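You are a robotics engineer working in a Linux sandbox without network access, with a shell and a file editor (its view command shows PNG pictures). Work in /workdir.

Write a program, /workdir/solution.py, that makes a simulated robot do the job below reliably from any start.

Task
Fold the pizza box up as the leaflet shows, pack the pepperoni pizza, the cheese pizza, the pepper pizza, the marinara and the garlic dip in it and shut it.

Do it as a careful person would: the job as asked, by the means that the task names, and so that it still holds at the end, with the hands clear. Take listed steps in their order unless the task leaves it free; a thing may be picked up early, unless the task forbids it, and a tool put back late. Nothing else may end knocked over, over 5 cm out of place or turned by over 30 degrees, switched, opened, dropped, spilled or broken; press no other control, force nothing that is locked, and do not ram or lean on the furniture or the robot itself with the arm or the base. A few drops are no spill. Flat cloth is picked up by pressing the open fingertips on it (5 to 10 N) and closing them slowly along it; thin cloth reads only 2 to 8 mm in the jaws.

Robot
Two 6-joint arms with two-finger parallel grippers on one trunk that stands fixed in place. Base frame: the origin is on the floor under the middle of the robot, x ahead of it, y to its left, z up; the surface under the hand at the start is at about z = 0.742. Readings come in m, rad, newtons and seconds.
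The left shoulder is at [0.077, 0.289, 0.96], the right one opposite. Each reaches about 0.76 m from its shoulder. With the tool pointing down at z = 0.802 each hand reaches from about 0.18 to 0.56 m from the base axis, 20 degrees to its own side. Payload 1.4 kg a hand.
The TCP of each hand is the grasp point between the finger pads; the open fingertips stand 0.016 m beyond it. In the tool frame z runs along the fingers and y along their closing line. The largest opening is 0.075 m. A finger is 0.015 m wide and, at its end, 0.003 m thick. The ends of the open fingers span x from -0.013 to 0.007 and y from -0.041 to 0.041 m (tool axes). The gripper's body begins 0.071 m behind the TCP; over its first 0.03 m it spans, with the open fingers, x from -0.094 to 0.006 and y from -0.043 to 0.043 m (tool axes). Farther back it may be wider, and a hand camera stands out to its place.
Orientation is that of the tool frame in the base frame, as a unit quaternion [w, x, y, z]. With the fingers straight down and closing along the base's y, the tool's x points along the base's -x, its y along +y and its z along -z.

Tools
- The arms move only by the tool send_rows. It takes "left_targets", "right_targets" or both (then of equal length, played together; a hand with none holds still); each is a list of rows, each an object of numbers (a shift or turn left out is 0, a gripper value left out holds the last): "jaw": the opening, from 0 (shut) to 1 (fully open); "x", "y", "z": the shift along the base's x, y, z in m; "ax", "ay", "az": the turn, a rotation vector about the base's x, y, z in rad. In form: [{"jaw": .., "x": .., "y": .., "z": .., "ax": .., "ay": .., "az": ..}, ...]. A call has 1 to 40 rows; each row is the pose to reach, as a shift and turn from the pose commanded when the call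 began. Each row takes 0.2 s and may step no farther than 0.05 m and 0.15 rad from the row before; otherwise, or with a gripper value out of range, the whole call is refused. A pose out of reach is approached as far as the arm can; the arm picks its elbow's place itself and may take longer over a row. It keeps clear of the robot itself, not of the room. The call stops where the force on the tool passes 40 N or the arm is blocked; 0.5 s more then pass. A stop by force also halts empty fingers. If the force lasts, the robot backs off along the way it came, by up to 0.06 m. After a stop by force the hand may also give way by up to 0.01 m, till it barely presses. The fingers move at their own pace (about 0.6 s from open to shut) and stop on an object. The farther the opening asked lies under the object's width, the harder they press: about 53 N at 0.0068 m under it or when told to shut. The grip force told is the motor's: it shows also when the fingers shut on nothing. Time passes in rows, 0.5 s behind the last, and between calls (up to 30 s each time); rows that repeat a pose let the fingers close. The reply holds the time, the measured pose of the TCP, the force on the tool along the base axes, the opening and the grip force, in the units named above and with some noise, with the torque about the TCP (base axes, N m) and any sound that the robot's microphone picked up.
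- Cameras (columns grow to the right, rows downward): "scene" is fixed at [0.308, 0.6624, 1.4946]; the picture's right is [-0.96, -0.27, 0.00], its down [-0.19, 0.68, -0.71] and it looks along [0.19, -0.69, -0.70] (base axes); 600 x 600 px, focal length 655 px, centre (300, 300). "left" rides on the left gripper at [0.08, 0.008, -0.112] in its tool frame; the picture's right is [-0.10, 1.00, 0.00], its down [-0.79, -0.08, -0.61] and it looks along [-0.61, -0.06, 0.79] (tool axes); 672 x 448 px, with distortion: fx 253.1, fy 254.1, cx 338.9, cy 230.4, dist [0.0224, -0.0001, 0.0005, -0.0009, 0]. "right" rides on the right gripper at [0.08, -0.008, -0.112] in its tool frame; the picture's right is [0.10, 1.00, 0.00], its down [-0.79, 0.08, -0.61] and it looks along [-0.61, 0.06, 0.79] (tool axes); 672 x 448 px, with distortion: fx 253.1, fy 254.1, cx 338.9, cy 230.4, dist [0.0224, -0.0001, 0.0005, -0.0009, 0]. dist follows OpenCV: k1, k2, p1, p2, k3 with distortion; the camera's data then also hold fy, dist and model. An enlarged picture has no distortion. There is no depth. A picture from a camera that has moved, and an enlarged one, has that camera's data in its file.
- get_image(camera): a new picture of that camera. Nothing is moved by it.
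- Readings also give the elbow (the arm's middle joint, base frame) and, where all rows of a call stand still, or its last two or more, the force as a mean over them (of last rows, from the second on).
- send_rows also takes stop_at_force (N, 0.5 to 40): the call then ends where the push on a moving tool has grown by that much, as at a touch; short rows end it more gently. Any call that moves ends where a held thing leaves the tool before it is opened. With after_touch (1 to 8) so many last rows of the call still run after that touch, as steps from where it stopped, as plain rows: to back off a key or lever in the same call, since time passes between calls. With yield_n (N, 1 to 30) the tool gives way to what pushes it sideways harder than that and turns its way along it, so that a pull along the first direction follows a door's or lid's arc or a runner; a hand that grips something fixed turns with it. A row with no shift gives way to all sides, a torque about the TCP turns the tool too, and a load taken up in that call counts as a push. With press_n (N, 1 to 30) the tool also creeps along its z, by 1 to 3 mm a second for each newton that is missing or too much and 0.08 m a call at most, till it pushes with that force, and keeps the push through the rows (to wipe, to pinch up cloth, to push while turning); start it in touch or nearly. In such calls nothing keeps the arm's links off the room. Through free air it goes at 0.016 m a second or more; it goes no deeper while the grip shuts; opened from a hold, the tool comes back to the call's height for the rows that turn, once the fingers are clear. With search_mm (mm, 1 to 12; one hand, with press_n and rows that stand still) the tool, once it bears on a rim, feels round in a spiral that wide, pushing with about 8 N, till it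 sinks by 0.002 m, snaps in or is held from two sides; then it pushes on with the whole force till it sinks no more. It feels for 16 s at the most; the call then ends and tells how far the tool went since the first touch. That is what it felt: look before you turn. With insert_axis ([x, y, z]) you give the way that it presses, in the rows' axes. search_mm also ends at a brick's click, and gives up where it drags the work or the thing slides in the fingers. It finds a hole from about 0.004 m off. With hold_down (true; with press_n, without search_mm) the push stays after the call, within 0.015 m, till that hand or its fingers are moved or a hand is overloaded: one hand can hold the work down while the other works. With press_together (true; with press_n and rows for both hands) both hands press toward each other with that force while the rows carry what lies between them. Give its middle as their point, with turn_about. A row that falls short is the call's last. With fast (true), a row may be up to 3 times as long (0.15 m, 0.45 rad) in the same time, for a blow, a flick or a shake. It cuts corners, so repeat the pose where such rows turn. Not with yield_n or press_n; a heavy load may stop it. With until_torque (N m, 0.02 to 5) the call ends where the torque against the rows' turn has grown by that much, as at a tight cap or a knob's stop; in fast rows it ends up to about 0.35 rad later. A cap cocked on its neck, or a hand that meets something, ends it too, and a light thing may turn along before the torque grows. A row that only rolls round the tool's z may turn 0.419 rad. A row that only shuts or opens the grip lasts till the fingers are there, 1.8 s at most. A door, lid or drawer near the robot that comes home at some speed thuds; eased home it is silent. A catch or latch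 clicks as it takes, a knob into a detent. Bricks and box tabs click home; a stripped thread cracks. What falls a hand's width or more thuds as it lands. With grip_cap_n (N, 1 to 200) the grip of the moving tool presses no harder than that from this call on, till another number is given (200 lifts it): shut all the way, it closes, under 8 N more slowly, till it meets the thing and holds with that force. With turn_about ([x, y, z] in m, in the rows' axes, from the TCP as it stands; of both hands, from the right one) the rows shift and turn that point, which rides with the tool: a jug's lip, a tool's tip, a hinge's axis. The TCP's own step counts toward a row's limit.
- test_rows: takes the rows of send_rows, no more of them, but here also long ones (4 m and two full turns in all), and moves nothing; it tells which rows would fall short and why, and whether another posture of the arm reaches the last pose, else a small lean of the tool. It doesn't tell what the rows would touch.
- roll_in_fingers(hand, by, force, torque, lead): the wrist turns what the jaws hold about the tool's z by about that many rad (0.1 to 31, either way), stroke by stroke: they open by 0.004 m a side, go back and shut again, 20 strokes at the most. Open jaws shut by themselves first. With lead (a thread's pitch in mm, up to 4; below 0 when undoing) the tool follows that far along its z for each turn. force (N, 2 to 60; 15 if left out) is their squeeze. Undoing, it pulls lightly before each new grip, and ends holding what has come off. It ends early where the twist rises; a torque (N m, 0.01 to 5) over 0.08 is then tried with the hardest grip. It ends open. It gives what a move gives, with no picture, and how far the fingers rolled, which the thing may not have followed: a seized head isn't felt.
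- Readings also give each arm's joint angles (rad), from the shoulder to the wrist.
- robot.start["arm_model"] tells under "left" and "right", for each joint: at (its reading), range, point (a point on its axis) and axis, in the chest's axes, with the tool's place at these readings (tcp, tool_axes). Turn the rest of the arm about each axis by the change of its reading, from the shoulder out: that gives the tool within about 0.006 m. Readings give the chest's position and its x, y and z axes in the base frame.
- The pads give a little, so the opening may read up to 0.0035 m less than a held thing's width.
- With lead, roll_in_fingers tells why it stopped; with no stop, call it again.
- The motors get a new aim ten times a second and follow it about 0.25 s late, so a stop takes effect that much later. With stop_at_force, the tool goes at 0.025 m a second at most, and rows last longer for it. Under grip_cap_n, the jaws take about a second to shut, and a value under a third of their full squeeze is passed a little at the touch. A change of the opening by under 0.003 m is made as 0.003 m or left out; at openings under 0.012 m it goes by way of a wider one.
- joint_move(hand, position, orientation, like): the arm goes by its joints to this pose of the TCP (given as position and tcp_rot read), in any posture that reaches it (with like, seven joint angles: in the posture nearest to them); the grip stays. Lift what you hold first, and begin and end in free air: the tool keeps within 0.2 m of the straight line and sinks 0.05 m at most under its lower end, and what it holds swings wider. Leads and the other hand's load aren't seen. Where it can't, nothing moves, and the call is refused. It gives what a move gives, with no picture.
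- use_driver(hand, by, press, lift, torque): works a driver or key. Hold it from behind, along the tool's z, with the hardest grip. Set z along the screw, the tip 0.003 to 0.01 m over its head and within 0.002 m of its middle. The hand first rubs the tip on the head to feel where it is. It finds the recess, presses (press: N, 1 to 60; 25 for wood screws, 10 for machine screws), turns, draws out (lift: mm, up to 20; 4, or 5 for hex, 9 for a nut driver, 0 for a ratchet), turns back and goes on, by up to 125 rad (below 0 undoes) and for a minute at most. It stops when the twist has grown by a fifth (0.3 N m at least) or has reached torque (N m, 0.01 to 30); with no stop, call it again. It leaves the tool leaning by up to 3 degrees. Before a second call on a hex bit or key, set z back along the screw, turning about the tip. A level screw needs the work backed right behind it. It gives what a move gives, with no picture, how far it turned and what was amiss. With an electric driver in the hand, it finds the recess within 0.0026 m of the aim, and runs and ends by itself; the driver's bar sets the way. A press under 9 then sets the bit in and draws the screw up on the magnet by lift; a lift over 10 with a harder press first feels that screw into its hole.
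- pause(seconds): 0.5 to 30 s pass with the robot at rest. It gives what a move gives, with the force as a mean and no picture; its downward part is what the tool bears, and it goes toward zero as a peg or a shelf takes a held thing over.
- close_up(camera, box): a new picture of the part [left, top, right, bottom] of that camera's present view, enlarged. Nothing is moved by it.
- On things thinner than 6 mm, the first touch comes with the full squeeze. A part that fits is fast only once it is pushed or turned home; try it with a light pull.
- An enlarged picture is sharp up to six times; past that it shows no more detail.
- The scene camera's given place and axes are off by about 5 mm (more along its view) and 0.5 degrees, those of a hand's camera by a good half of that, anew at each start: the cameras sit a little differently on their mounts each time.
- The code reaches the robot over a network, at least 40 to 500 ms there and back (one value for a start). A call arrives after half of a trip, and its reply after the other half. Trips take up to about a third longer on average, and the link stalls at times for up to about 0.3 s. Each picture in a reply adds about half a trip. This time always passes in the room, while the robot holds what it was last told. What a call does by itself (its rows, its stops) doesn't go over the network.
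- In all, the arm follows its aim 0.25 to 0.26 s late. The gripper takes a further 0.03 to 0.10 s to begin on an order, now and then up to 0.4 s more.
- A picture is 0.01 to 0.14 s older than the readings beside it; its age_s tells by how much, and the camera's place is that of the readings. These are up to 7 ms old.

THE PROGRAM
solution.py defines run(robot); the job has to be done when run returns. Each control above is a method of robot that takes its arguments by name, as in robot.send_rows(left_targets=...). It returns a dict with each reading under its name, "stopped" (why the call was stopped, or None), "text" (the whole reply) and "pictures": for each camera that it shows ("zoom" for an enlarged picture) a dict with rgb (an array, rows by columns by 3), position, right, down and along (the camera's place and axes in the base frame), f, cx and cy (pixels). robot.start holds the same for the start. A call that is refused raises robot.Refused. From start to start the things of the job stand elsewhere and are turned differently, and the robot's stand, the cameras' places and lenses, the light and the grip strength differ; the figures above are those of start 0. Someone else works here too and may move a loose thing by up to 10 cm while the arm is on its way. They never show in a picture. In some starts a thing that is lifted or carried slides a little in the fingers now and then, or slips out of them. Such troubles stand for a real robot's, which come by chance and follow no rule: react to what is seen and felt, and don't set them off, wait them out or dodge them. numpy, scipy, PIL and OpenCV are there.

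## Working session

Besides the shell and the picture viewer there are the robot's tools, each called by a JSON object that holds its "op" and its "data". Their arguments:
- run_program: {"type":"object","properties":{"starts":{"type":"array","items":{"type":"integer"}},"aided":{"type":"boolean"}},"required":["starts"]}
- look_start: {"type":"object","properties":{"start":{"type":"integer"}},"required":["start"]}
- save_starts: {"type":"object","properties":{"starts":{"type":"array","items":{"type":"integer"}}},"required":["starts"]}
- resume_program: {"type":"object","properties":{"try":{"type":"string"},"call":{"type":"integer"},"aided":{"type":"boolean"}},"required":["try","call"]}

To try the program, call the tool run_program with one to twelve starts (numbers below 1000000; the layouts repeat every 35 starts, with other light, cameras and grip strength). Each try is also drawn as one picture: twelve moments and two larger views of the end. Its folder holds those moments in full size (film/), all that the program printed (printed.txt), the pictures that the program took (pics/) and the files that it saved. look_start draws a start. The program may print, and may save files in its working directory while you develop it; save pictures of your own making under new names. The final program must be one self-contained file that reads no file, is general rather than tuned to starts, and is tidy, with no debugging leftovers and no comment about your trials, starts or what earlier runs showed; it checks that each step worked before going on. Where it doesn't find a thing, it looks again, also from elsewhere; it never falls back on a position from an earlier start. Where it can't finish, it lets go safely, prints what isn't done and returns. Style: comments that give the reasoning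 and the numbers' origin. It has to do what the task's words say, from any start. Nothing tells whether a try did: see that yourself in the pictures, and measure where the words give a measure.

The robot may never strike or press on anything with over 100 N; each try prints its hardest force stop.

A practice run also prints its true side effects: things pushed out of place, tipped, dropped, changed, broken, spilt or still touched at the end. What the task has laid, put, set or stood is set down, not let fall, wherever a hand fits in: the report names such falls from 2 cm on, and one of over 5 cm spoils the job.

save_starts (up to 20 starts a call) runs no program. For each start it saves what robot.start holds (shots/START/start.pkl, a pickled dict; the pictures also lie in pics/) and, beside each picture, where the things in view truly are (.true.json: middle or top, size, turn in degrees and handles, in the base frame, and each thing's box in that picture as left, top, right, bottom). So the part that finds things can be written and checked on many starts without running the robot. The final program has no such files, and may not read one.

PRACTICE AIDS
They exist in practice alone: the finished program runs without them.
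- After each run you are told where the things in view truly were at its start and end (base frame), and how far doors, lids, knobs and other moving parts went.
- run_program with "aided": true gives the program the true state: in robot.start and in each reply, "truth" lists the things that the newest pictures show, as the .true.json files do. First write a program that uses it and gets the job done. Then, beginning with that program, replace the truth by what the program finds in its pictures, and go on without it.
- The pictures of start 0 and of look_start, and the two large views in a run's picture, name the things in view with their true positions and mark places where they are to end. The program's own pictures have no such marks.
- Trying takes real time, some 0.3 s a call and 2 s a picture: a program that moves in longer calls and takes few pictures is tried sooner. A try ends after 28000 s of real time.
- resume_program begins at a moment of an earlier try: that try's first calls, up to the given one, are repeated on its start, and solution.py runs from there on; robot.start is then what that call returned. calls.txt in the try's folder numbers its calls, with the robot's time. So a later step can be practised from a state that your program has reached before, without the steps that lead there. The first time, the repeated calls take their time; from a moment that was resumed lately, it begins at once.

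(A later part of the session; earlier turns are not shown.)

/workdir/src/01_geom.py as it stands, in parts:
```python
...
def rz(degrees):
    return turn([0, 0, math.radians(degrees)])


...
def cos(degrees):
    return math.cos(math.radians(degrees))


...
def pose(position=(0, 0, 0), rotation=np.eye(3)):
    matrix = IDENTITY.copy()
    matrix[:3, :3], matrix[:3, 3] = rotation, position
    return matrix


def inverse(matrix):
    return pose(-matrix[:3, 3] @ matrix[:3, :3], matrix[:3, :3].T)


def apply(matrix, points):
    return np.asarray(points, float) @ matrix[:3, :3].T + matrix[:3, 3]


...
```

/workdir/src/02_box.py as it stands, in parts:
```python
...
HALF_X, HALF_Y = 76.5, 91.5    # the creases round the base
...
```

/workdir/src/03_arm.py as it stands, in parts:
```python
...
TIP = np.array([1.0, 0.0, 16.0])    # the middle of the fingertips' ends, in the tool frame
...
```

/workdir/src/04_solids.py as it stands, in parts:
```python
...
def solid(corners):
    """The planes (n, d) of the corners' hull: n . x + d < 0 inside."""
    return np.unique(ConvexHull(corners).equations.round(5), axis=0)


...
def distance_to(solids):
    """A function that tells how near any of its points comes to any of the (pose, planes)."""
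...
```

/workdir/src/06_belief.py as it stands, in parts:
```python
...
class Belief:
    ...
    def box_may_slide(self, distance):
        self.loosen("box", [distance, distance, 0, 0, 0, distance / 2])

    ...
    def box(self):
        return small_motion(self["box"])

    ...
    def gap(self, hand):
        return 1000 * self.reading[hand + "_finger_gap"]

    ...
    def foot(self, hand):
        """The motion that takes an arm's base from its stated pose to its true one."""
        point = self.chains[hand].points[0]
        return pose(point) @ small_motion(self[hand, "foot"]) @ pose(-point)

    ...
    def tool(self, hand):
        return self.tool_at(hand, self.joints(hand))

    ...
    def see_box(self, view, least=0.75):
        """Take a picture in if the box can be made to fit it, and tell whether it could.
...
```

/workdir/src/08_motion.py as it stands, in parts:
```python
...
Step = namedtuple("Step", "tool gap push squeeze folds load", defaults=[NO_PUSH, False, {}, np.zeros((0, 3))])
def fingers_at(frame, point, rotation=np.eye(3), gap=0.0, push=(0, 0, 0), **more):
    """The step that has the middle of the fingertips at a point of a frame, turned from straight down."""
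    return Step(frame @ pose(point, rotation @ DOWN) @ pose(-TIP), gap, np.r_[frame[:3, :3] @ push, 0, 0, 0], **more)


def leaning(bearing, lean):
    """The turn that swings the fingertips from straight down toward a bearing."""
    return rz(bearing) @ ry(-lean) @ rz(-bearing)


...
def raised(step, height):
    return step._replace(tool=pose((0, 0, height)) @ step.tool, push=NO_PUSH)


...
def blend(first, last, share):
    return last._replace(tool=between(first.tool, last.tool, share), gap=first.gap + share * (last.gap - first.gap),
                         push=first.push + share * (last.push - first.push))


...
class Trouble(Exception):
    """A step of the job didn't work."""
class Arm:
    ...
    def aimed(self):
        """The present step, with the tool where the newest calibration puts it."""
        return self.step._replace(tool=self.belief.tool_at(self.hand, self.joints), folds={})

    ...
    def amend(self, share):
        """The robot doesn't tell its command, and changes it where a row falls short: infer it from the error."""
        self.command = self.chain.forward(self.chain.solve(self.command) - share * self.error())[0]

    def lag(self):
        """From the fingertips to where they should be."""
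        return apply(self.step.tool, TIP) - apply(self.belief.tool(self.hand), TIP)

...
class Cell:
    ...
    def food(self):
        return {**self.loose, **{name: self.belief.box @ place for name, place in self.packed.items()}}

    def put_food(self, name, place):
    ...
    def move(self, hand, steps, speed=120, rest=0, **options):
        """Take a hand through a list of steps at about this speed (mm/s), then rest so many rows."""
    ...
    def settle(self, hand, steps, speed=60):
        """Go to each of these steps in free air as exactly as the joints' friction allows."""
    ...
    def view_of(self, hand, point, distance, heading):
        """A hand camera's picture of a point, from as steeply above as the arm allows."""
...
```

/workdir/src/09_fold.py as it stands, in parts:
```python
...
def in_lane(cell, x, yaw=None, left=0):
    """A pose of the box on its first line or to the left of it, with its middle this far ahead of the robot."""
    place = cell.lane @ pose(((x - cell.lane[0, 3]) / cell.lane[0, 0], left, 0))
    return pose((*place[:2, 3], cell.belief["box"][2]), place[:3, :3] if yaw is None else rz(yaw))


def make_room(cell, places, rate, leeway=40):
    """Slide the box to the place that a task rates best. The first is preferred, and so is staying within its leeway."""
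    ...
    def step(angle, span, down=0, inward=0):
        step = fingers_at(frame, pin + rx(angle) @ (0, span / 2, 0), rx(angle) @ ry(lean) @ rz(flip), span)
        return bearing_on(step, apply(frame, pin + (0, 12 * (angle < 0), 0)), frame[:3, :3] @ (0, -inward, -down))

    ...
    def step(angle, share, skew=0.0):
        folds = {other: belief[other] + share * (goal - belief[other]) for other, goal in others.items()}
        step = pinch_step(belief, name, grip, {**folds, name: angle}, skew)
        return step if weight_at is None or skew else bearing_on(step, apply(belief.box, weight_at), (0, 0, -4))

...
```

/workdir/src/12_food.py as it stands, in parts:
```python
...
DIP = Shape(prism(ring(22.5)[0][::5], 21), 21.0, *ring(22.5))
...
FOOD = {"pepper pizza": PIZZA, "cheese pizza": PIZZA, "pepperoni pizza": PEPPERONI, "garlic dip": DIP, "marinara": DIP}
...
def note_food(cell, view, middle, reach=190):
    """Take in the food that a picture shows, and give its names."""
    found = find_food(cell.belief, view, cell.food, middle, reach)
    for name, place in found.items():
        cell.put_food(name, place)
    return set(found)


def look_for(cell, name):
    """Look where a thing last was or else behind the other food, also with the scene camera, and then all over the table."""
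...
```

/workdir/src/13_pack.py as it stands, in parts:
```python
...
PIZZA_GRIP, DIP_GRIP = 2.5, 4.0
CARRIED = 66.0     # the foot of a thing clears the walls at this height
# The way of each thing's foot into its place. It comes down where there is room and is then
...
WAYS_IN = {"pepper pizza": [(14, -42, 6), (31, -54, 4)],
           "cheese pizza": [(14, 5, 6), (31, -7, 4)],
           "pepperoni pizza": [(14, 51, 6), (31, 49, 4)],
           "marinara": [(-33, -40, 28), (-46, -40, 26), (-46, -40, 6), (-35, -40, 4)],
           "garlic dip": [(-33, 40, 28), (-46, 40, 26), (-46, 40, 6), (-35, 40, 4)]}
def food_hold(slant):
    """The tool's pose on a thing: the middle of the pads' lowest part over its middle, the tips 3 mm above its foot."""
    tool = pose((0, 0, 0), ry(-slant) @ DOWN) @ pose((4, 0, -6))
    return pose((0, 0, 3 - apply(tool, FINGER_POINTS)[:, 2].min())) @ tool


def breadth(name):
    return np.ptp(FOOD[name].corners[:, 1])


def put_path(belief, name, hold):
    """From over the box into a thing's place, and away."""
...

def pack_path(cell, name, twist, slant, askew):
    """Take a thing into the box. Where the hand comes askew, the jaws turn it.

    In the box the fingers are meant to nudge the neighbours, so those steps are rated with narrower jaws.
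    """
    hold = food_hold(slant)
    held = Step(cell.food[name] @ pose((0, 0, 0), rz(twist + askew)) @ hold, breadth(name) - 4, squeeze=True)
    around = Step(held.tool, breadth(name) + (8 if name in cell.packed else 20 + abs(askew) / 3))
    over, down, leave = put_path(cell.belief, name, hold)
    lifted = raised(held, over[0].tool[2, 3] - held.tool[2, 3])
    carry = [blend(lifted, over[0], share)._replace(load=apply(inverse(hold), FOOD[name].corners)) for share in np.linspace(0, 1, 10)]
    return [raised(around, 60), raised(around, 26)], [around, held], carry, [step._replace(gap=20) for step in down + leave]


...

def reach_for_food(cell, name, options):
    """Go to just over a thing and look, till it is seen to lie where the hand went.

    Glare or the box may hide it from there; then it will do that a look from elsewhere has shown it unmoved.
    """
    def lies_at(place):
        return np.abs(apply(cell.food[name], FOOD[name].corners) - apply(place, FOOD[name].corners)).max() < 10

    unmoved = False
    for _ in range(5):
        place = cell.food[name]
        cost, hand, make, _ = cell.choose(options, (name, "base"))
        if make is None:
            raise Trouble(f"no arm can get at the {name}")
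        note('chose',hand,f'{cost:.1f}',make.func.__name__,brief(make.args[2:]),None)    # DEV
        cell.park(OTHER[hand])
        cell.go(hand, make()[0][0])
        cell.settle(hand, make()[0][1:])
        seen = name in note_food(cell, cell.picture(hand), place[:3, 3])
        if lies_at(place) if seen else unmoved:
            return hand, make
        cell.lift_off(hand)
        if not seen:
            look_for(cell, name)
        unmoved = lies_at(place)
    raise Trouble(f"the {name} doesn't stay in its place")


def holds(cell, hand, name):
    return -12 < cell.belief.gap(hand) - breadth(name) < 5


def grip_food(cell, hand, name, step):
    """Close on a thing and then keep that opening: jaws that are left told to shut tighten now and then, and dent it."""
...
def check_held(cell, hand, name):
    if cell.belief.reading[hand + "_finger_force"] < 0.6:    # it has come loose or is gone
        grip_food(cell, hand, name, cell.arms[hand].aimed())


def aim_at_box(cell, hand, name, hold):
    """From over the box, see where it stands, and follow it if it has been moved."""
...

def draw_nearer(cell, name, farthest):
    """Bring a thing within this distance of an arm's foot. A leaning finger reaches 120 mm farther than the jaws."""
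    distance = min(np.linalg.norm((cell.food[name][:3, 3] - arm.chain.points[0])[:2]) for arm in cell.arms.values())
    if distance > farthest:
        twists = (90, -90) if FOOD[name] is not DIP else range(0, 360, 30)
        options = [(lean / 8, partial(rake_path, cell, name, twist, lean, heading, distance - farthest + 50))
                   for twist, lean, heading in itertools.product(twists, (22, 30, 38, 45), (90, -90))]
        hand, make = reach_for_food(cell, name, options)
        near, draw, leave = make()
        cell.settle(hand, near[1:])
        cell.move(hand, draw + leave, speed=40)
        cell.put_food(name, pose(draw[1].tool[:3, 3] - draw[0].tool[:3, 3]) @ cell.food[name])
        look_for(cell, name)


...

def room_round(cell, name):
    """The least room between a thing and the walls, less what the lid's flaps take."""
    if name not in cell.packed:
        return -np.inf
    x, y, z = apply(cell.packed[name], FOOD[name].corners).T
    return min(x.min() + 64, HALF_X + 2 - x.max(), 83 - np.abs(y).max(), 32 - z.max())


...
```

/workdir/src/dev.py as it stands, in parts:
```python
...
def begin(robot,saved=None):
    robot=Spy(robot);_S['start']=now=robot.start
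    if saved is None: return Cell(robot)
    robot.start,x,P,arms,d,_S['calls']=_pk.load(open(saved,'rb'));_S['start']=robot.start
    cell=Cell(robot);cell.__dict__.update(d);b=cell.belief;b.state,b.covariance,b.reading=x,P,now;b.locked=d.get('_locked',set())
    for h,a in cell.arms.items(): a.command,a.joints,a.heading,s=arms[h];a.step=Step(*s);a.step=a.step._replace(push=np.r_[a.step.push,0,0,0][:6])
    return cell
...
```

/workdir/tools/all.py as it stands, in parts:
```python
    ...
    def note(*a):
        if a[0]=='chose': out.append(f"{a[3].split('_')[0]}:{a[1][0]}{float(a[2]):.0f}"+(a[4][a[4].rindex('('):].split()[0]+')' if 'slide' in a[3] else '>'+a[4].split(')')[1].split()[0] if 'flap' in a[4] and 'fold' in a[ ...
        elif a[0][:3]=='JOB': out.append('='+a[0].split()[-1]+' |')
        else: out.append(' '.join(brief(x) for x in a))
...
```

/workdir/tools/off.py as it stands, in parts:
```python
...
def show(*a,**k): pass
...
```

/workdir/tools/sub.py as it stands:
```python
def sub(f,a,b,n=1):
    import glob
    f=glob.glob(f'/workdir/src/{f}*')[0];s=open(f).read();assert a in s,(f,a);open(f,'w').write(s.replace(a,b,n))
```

```bash
cd /workdir && python3 - <<'E'
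exec(open('tools/sub.py').read())
sub('13','''CARRIED = 66.0     # the foot of a thing clears the walls at this height''','''CARRIED = 78.0     # the foot of a thing clears the walls at this height, even if it has slid in the fingers''')
s=open('src/13_pack.py').read()
a=s.index('def pack_path');b=s.index('def reach_for_food')
s=s[:a]+'''def bring_path(belief, name, hold, held, over):
    """Lift a thing, turn it beside the box, and take it across the left wall in front of the ears and the lid."""
    lifted = raised(held, over.tool[2, 3] - held.tool[2, 3])
    first, last = (apply(inverse(belief.box) @ step.tool, TIP)[1] for step in (held, over))
    beside = over._replace(tool=pose((min(first, HALF_Y + 65) - last) * belief.box[:3, 1]) @ over.tool)
    return [blend(*ends, share)._replace(load=apply(inverse(hold), FOOD[name].corners))
            for ends, shares in (((lifted, beside), np.linspace(0, 1, 6)), ((beside, over), (0.25, 0.5, 0.75, 1))) for share in shares]


def pack_path(cell, name, twist, slant, askew, aside):
    """Take a thing into the box. Where the hand comes askew or aside, to miss a neighbour, the jaws set that right.

    In the box the fingers are meant to nudge the neighbours, so those steps are rated with narrower jaws.
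    """
    hold = food_hold(slant)
    held = Step(cell.food[name] @ pose((0, 0, 0), rz(twist + askew)) @ hold, breadth(name) - 4, squeeze=True)
    around = Step(held.tool @ pose((0, aside, 0)), breadth(name) + (8 if name in cell.packed else 20 + abs(askew) / 3))
    over, down, leave = put_path(cell.belief, name, hold)
    return ([raised(around, 60), raised(around, 26)], [around, held], bring_path(cell.belief, name, hold, held, over[0]),
            [step._replace(gap=20) for step in down + leave])


def pack_options(cell, name):
    ways = [(twist, 0, 0) for twist in range(0, 360, 20)]
    if FOOD[name] is not DIP:
        ways = itertools.product((0, 180), (0, -12, 12), [0] if name in cell.packed else (0, -6, 6))
    return [(abs(askew) / 2 + abs(aside) + abs(slant - 15) / 8, partial(pack_path, cell, name, twist, slant, askew, aside))
            for (twist, askew, aside), slant in itertools.product(ways, (-8, 0, 8, 15, 25, 35))]


def rake_path(cell, name, twist, distance, rotation):
    """The flat of the shut fingers comes down on one side of a thing and moves it this far."""
    frame, corners = cell.food[name] @ pose((0, 0, 0), rz(twist)), FOOD[name].corners @ rz(twist)
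    behind, drawn = (fingers_at(frame, (corners[:, 0].max() + 16 - way, 0, 6) - 3 * rotation[:, 0], rotation) for way in (0, distance))
    leave = [raised(blend(behind, drawn, 1 - 20 / distance), 8), raised(drawn, 60)]
    load = apply(inverse(drawn.tool) @ frame, 0.8 * corners + (16 - distance, 0, 0))    # it may brush along a neighbour
    return [raised(behind, 60), raised(behind, 24)], [behind, drawn._replace(load=load)], leave


'''+s[b:]
a=s.index('def draw_nearer');b=s.index('def room_round')
s=s[:a]+'''def rake(cell, name, moves, leans):
    """Make the best of these moves (dislike, twist, distance) with the best of these leans (bearing, lean)."""
    options = [(dislike + lean / 8, partial(rake_path, cell, name, twist, distance, leaning(bearing, lean) @ rz(heading)))
               for (dislike, twist, distance), (bearing, lean), heading in itertools.product(moves, leans, (90, -90))]
    hand, make = reach_for_food(cell, name, options)
    near, draw, leave = make()
    cell.settle(hand, near[1:])
    cell.move(hand, draw + leave, speed=40)
    cell.put_food(name, pose(draw[1].tool[:3, 3] - draw[0].tool[:3, 3]) @ cell.food[name])
    look_for(cell, name)


def draw_nearer(cell, name, farthest):
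    """Bring a thing within this distance of an arm's foot. A leaning finger reaches 120 mm farther than the jaws."""
    distance = min(np.linalg.norm((cell.food[name][:3, 3] - arm.chain.points[0])[:2]) for arm in cell.arms.values())
    if distance > farthest:
        twists = (90, -90) if FOOD[name] is not DIP else range(0, 360, 30)
        rake(cell, name, [(0, twist, distance - farthest + 50) for twist in twists], [(0, lean) for lean in (22, 30, 38, 45)])


def push_apart(cell, name, least):
    """Where other food leaves a finger less room than this, push a pizza lengthways out of the row."""
    others = [(place, solid(FOOD[other].corners)) for other, place in cell.food.items() if other != name]

    def room(shift):
        return distance_to(others)(apply(cell.food[name], [(shift + x, y, 10) for x in (-10, 0, 10) for y in (-21, 21)]))

    if FOOD[name] is not DIP and name not in cell.packed and room(0) < least:
        moves = [(distance / 5 + 3 * max(20 - room((16 - distance) * cos(twist)), 0), twist, distance)
                 for twist, distance in itertools.product((0, 180), (45, 60, 75, 90))]
        rake(cell, name, moves, list(itertools.product((0, 90, -90), (5, 20, 32, 45))))


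def take(cell, hand, name, near, around, held):
    """Come down round a thing and grip it. Gives how far the fingers have ended from their aim."""
    arm = cell.arms[hand]
    cell.settle(hand, near[1:])
    cell.move(hand, [around], speed=50, rest=1)
    show(cell,hand,'around')    # DEV
    if arm.lag()[2] < -8:    # in free air the arm ends up to 7 mm high
        raise Trouble(f"the {hand} hand has come down on something")
    if arm.lag()[2] < -3:
        arm.amend(0.6)
    grip_food(cell, hand, name, held)
    return -arm.lag()


def pack(cell, name, attempt):
    belief = cell.belief
    look_for(cell, name)
    push_apart(cell, name, 14 if attempt else 8)
    draw_nearer(cell, name, 550 if attempt < 2 else 510)
    options = pack_options(cell, name)
    places = [in_lane(cell, x, yaw, left) for x in (370, 330, 410) for yaw, left in ((-20, 15), (0, 0), (-35, 25))]
    make_room(cell, places, partial(cell.choose, options, (name, "base")), 200)
    hand, make = reach_for_food(cell, name, options)
    near, (around, held), carry, _ = make()
    twist, hold = make.args[2], food_hold(make.args[3])
    try:
        miss = take(cell, hand, name, near, around, held) @ (held.tool @ inverse(hold))[:3, :3]
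        hold = pose(miss * (1, 0, 1)) @ hold    # across, the jaws have centred it
        cell.move(hand, carry, speed=80, rest=1)
        aim_at_box(cell, hand, name, hold)
        over, down, leave = put_path(belief, name, hold)
        cell.settle(hand, over)
        check_held(cell, hand, name)
        cell.move(hand, down, speed=40, rest=2)
    except Trouble:
        now = cell.arms[hand].aimed()
        if now.squeeze and holds(cell, hand, name):    # take it back
            cell.move(hand, [raised(now, carry[0].tool[2, 3] - now.tool[2, 3]), carry[0], held], speed=80, rest=1)
        cell.move(hand, [cell.arms[hand].aimed()._replace(gap=max(around.gap, belief.gap(hand) + 4), squeeze=False)], rest=3)
        raise
    show(cell,hand,'down')    # DEV
    cell.move(hand, leave[:1], rest=4)
    cell.move(hand, leave[1:], speed=50)
    cell.put_food(name, down[-1].tool @ inverse(hold) @ pose((0, 0, 0), rz(-twist)))
    belief.box_may_slide(4)
    look_for(cell, name)


'''+s[b:]
open('src/13_pack.py','w').write(s)
E
cat > exp.py <<'E'
# drops at chosen places in the box frame
DROPS=dict(zip(WAYS_IN,[(14,98),(-25,84),(50,70),(-33,98),(-33,84)]))
def drop(cell,name,at):
    belief=cell.belief
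    look_for(cell,name);draw_nearer(cell,name,550)
    hand,make=reach_for_food(cell,name,pack_options(cell,name))
    near,(around,held),carry,_=make()
    take(cell,hand,name,near,around,held)
    s=carry[-1]._replace(tool=belief.box@pose((*at,CARRIED))@food_hold(make.args[3]))
    cell.move(hand,carry[:6]+[s],speed=80,rest=1)
    s=s._replace(squeeze=False,gap=56);cell.arms[hand].step=s
    cell.move(hand,[s],rest=3);cell.move(hand,[raised(s,30)])
    for h in (0,-60,60):
        v=cell.view_of('left',apply(belief.box,(*at,20)),220,h);belief.see_box(v);note_food(cell,v,apply(belief.box,(*at,0)))
    T=_S['truth']
    if name in T and 'pizza box' in T:
        t=T['pizza box'];note('DROPPED',name,at,apply(inverse(pose(np.array(t['centre'])*1000,rz(t['yaw']+90))),np.array(T[name]['centre'])*1000))
    if name not in cell.packed and np.linalg.norm(cell.food[name][:2,3]-held.tool[:2,3])<20: cell.loose[name]=belief.box@pose((*at,0))
@guarded
def run(robot):
    cell=begin(robot,'/workdir/m.pkl')
    for n,at in DROPS.items(): drop(cell,n,at)
E
cp exp.py exp_tumble.py; cp runs/094_start124/mark_11.pkl m.pkl; ./mk
```

```text
(no output)
```

{"op": "resume_program", "data": {"try": "094_start124", "call": 636, "aided": true}}

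```text
start 124: the program ran to its end; ended at 2510 s after 83 calls; force stops 0; side effects: pz marinara is still touched; pz marinara was dropped, not set down; pz cheese was dropped, not set down; pz pepper was dropped, not set down; pepperoni pizza was let fall 3 cm into its place; cheese pizza was let fall 7 cm into its place; picture: runs/095_start124/film.png
truly, at the start (base frame, m): pizza box middle [0.456, -0.032, 0.741], turned -84.0 degrees; pepperoni pizza middle [0.563, 0.23, 0.757], turned -88.0 degrees; pizza box inside top [0.457, -0.032, 0.742], turned -84.0 degrees; cheese pizza middle [0.489, 0.228, 0.757], turned -86.0 degrees; pepper pizza middle [0.415, 0.227, 0.757], turned -89.0 degrees; marinara middle [0.343, 0.266, 0.758], turned -89.0 degrees; garlic dip middle [0.344, 0.186, 0.758], turned -89.0 degrees; pizza box inner wall middle [0.3, -0.048, 0.741], turned to 0.0 degrees (shut 90.0, open 0.0); pizza box wall top middle [0.327, -0.045, 0.741], turned to -0.0 degrees (shut 90.0, open 0.0); pizza box front wall middle [0.355, -0.043, 0.741], turned to -0.0 degrees (shut 90.0, open 0.0); pizza box left front ear middle [0.342, 0.073, 0.741], turned to -0.0 degrees (shut 90.0, open 0.0); pizza box right front ear middle [0.366, -0.158, 0.741], turned to -0.0 degrees (shut 90.0, open 0.0); wooden serving board middle [0.448, 0.228, 0.743], turned -89.0 degrees; orange t-shirt middle [0.384, 0.474, 0.766], its own corners (two of the hem, then the upper outer ends) [[0.408, 0.42, 0.745], [0.361, 0.445, 0.741], [0.417, 0.485, 0.74], [0.238, 0.469, 0.746]], the middle of its top edge [0.345, 0.513, 0.741], 20% lying open; pizza box left side middle [0.444, 0.083, 0.741], turned to 0.0 degrees (shut 90.0, open 0.0); pizza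 box right side middle [0.468, -0.148, 0.741], turned to 0.0 degrees (shut 90.0, open 0.0)
truly, at the end (base frame, m): 
truly, parts that move: pizza box inner wall turns from 90 (shut) to 0 (open) degrees: 0 at the start, 0 to 155 on the way, 94.5 at the end; pizza box wall top turns from 90 (shut) to 0 (open) degrees: -0 at the start, -0 to 86.5 on the way, 84.6 at the end; pizza box front wall turns from 90 (shut) to 0 (open) degrees: -0 at the start, -0 to 90.7 on the way, 89.4 at the end; pizza box left front ear turns from 90 (shut) to 0 (open) degrees: -0 at the start, -50.9 to 137.2 on the way, 89.6 at the end; pizza box right front ear turns from 90 (shut) to 0 (open) degrees: -0 at the start, -26.8 to 140 on the way, 89.6 at the end; pizza box left side turns from 90 (shut) to 0 (open) degrees: 0 at the start, 0 to 154.1 on the way, 89.4 at the end; pizza box right side turns from 90 (shut) to 0 (open) degrees: 0 at the start, 0 to 147.3 on the way, 88.9 at the end; pizza box back wall turns from 90 (shut) to 0 (open) degrees: -0 at the start, -5.9 to 86.4 on the way, 41.7 at the end
```

```bash
cd /workdir && wc -l src/* && tail -40 runs/095_start124/log.txt && ls runs/095_start124 | head -50
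```

```text
    94 src/01_geom.py
   132 src/02_box.py
    61 src/03_arm.py
    89 src/04_solids.py
    75 src/05_view.py
   342 src/06_belief.py
    56 src/07_find.py
   495 src/08_motion.py
   273 src/09_fold.py
   169 src/10_front.py
   266 src/11_lid.py
   169 src/12_food.py
   238 src/13_pack.py
    88 src/14_main.py
   106 src/dev.py
  2653 total
  food 682l peppero1.09
chose left 34.3 pack_path (0 8 0 0) None
  food 688l garlic1.12 peppero1.06
#690 around l tip [288.1 256.6  16.9] err [1.  0.2 3.7] rot [ 0.  -0.5  0.3] F [ 1.1  0.1 -0.6] gap 60.0/0.0 
#691 held l tip [286.6 257.1  10.3] err [-0.5  0.7 -2.9] rot [-0.   0.   0.4] F [2.2 0.  0.7] gap 38.7/2.2 
  look 696_left q=0.75/0.74lbe/0.76/0.76lbe LOST 
  food 696l garlic1.12
  look 698_left q=0.81/0.81lbe E [298.1 -52.3 740.2   5.6] back=40 front=90 inner=97 L=89 lbe=90 lf=92 lfe=90 lip=67 R=88 rbe=90 rf=89 rfe=90 top=82 
  food 698l
  look 700_left q=0.75/0.74lbe E [298.2 -52.1 740.3   5.7] back=40 front=90 inner=97 L=89 lbe=89 lf=92 lfe=90 lip=67 R=88 rbe=90 rf=90 rfe=90 top=82 
  food 700l
  look 702_left q=0.85/0.85lbe E [298.3 -52.1 740.2   5.7] back=39 front=90 inner=97 L=89 lbe=89 lf=92 lfe=90 lip=67 R=88 rbe=90 rf=90 rfe=90 top=82 
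  food 702l garlic1.12 marinar1.12
chose left 3.6 pack_path (0 -8 0 0) None
  food 705l marinar1.12
#707 around l tip [ 68.7 318.2  11.4] err [-1.1  0.   0.8] rot [ 0.   0.1 -0.2] F [-0.2  0.3  0.5] gap 64.5/0.1 
#708 held l tip [ 67.  319.1   9.4] err [-2.7  0.9 -1.2] rot [0.2 0.4 0. ] F [ 0.3 -0.4  0.2] gap 43.5/5.8 
  TEXT heard: thud
  look 713_left q=0.93 E [298.2 -52.1 740.2   5.7] back=39 front=90 inner=97 L=89 lbe=89 lf=92 lfe=90 lip=67 R=88 rbe=90 rf=90 rfe=90 top=82 
  food 713l cheese0.85 garlic0.99
  look 715_left q=0.91 E [298.2 -52.1 740.2   5.7] back=39 front=90 inner=97 L=89 lbe=89 lf=93 lfe=90 lip=67 R=88 rbe=90 rf=90 rfe=90 top=82 
  food 715l
  look 717_left q=0.86 E [298.2 -52.1 740.4   5.7] back=39 front=90 inner=97 L=89 lbe=89 lf=92 lfe=90 lip=67 R=88 rbe=90 rf=90 rfe=90 top=82 
  food 717l cheese0.92
  look 719_left q=0.77/0.77lbe E [298.2 -52.  740.3   5.7] back=39 front=90 inner=97 L=89 lbe=89 lf=92 lfe=90 lip=67 R=88 rbe=90 rf=90 rfe=90 top=82 
  food 719l garlic1.12
Traceback (most recent call last):
  File "solution.py", line 2617, in run
    try: f(robot)
         ~^^^^^^^
  File "solution.py", line 2675, in run
    for n,at in DROPS.items(): drop(cell,n,at)
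                               ~~~~^^^^^^^^^^^
  File "solution.py", line 2659, in drop
    hand,make=reach_for_food(cell,name,pack_options(cell,name))
              ~~~~~~~~~~~~~~^^^^^^^^^^^^^^^^^^^^^^^^^^^^^^^^^^^
  File "solution.py", line 2313, in reach_for_food
    raise Trouble(f"no arm can get at the {name}")
<run_path>.Trouble: no arm can get at the garlic dip

calls.txt
film
film.png
fit_638_left.jpg
fit_653_left.jpg
fit_655_left.jpg
fit_657_left.jpg
fit_659_left.jpg
fit_676_left.jpg
fit_678_left.jpg
fit_680_left.jpg
fit_682_left.jpg
fit_696_left.jpg
fit_698_left.jpg
fit_700_left.jpg
fit_702_left.jpg
fit_713_left.jpg
fit_715_left.jpg
fit_717_left.jpg
fit_719_left.jpg
food_638.jpg
food_638_left.pkl
food_641.jpg
food_641_left.pkl
food_653.jpg
food_653_left.pkl
food_655.jpg
food_655_left.pkl
food_657.jpg
food_657_left.pkl
food_659.jpg
food_659_left.pkl
food_662.jpg
food_662_left.pkl
food_666.jpg
food_666_left.pkl
food_676.jpg
food_676_left.pkl
food_678.jpg
food_678_left.pkl
food_680.jpg
food_680_left.pkl
food_682.jpg
food_682_left.pkl
food_688.jpg
food_688_left.pkl
food_696.jpg
food_696_left.pkl
food_698.jpg
food_698_left.pkl
```

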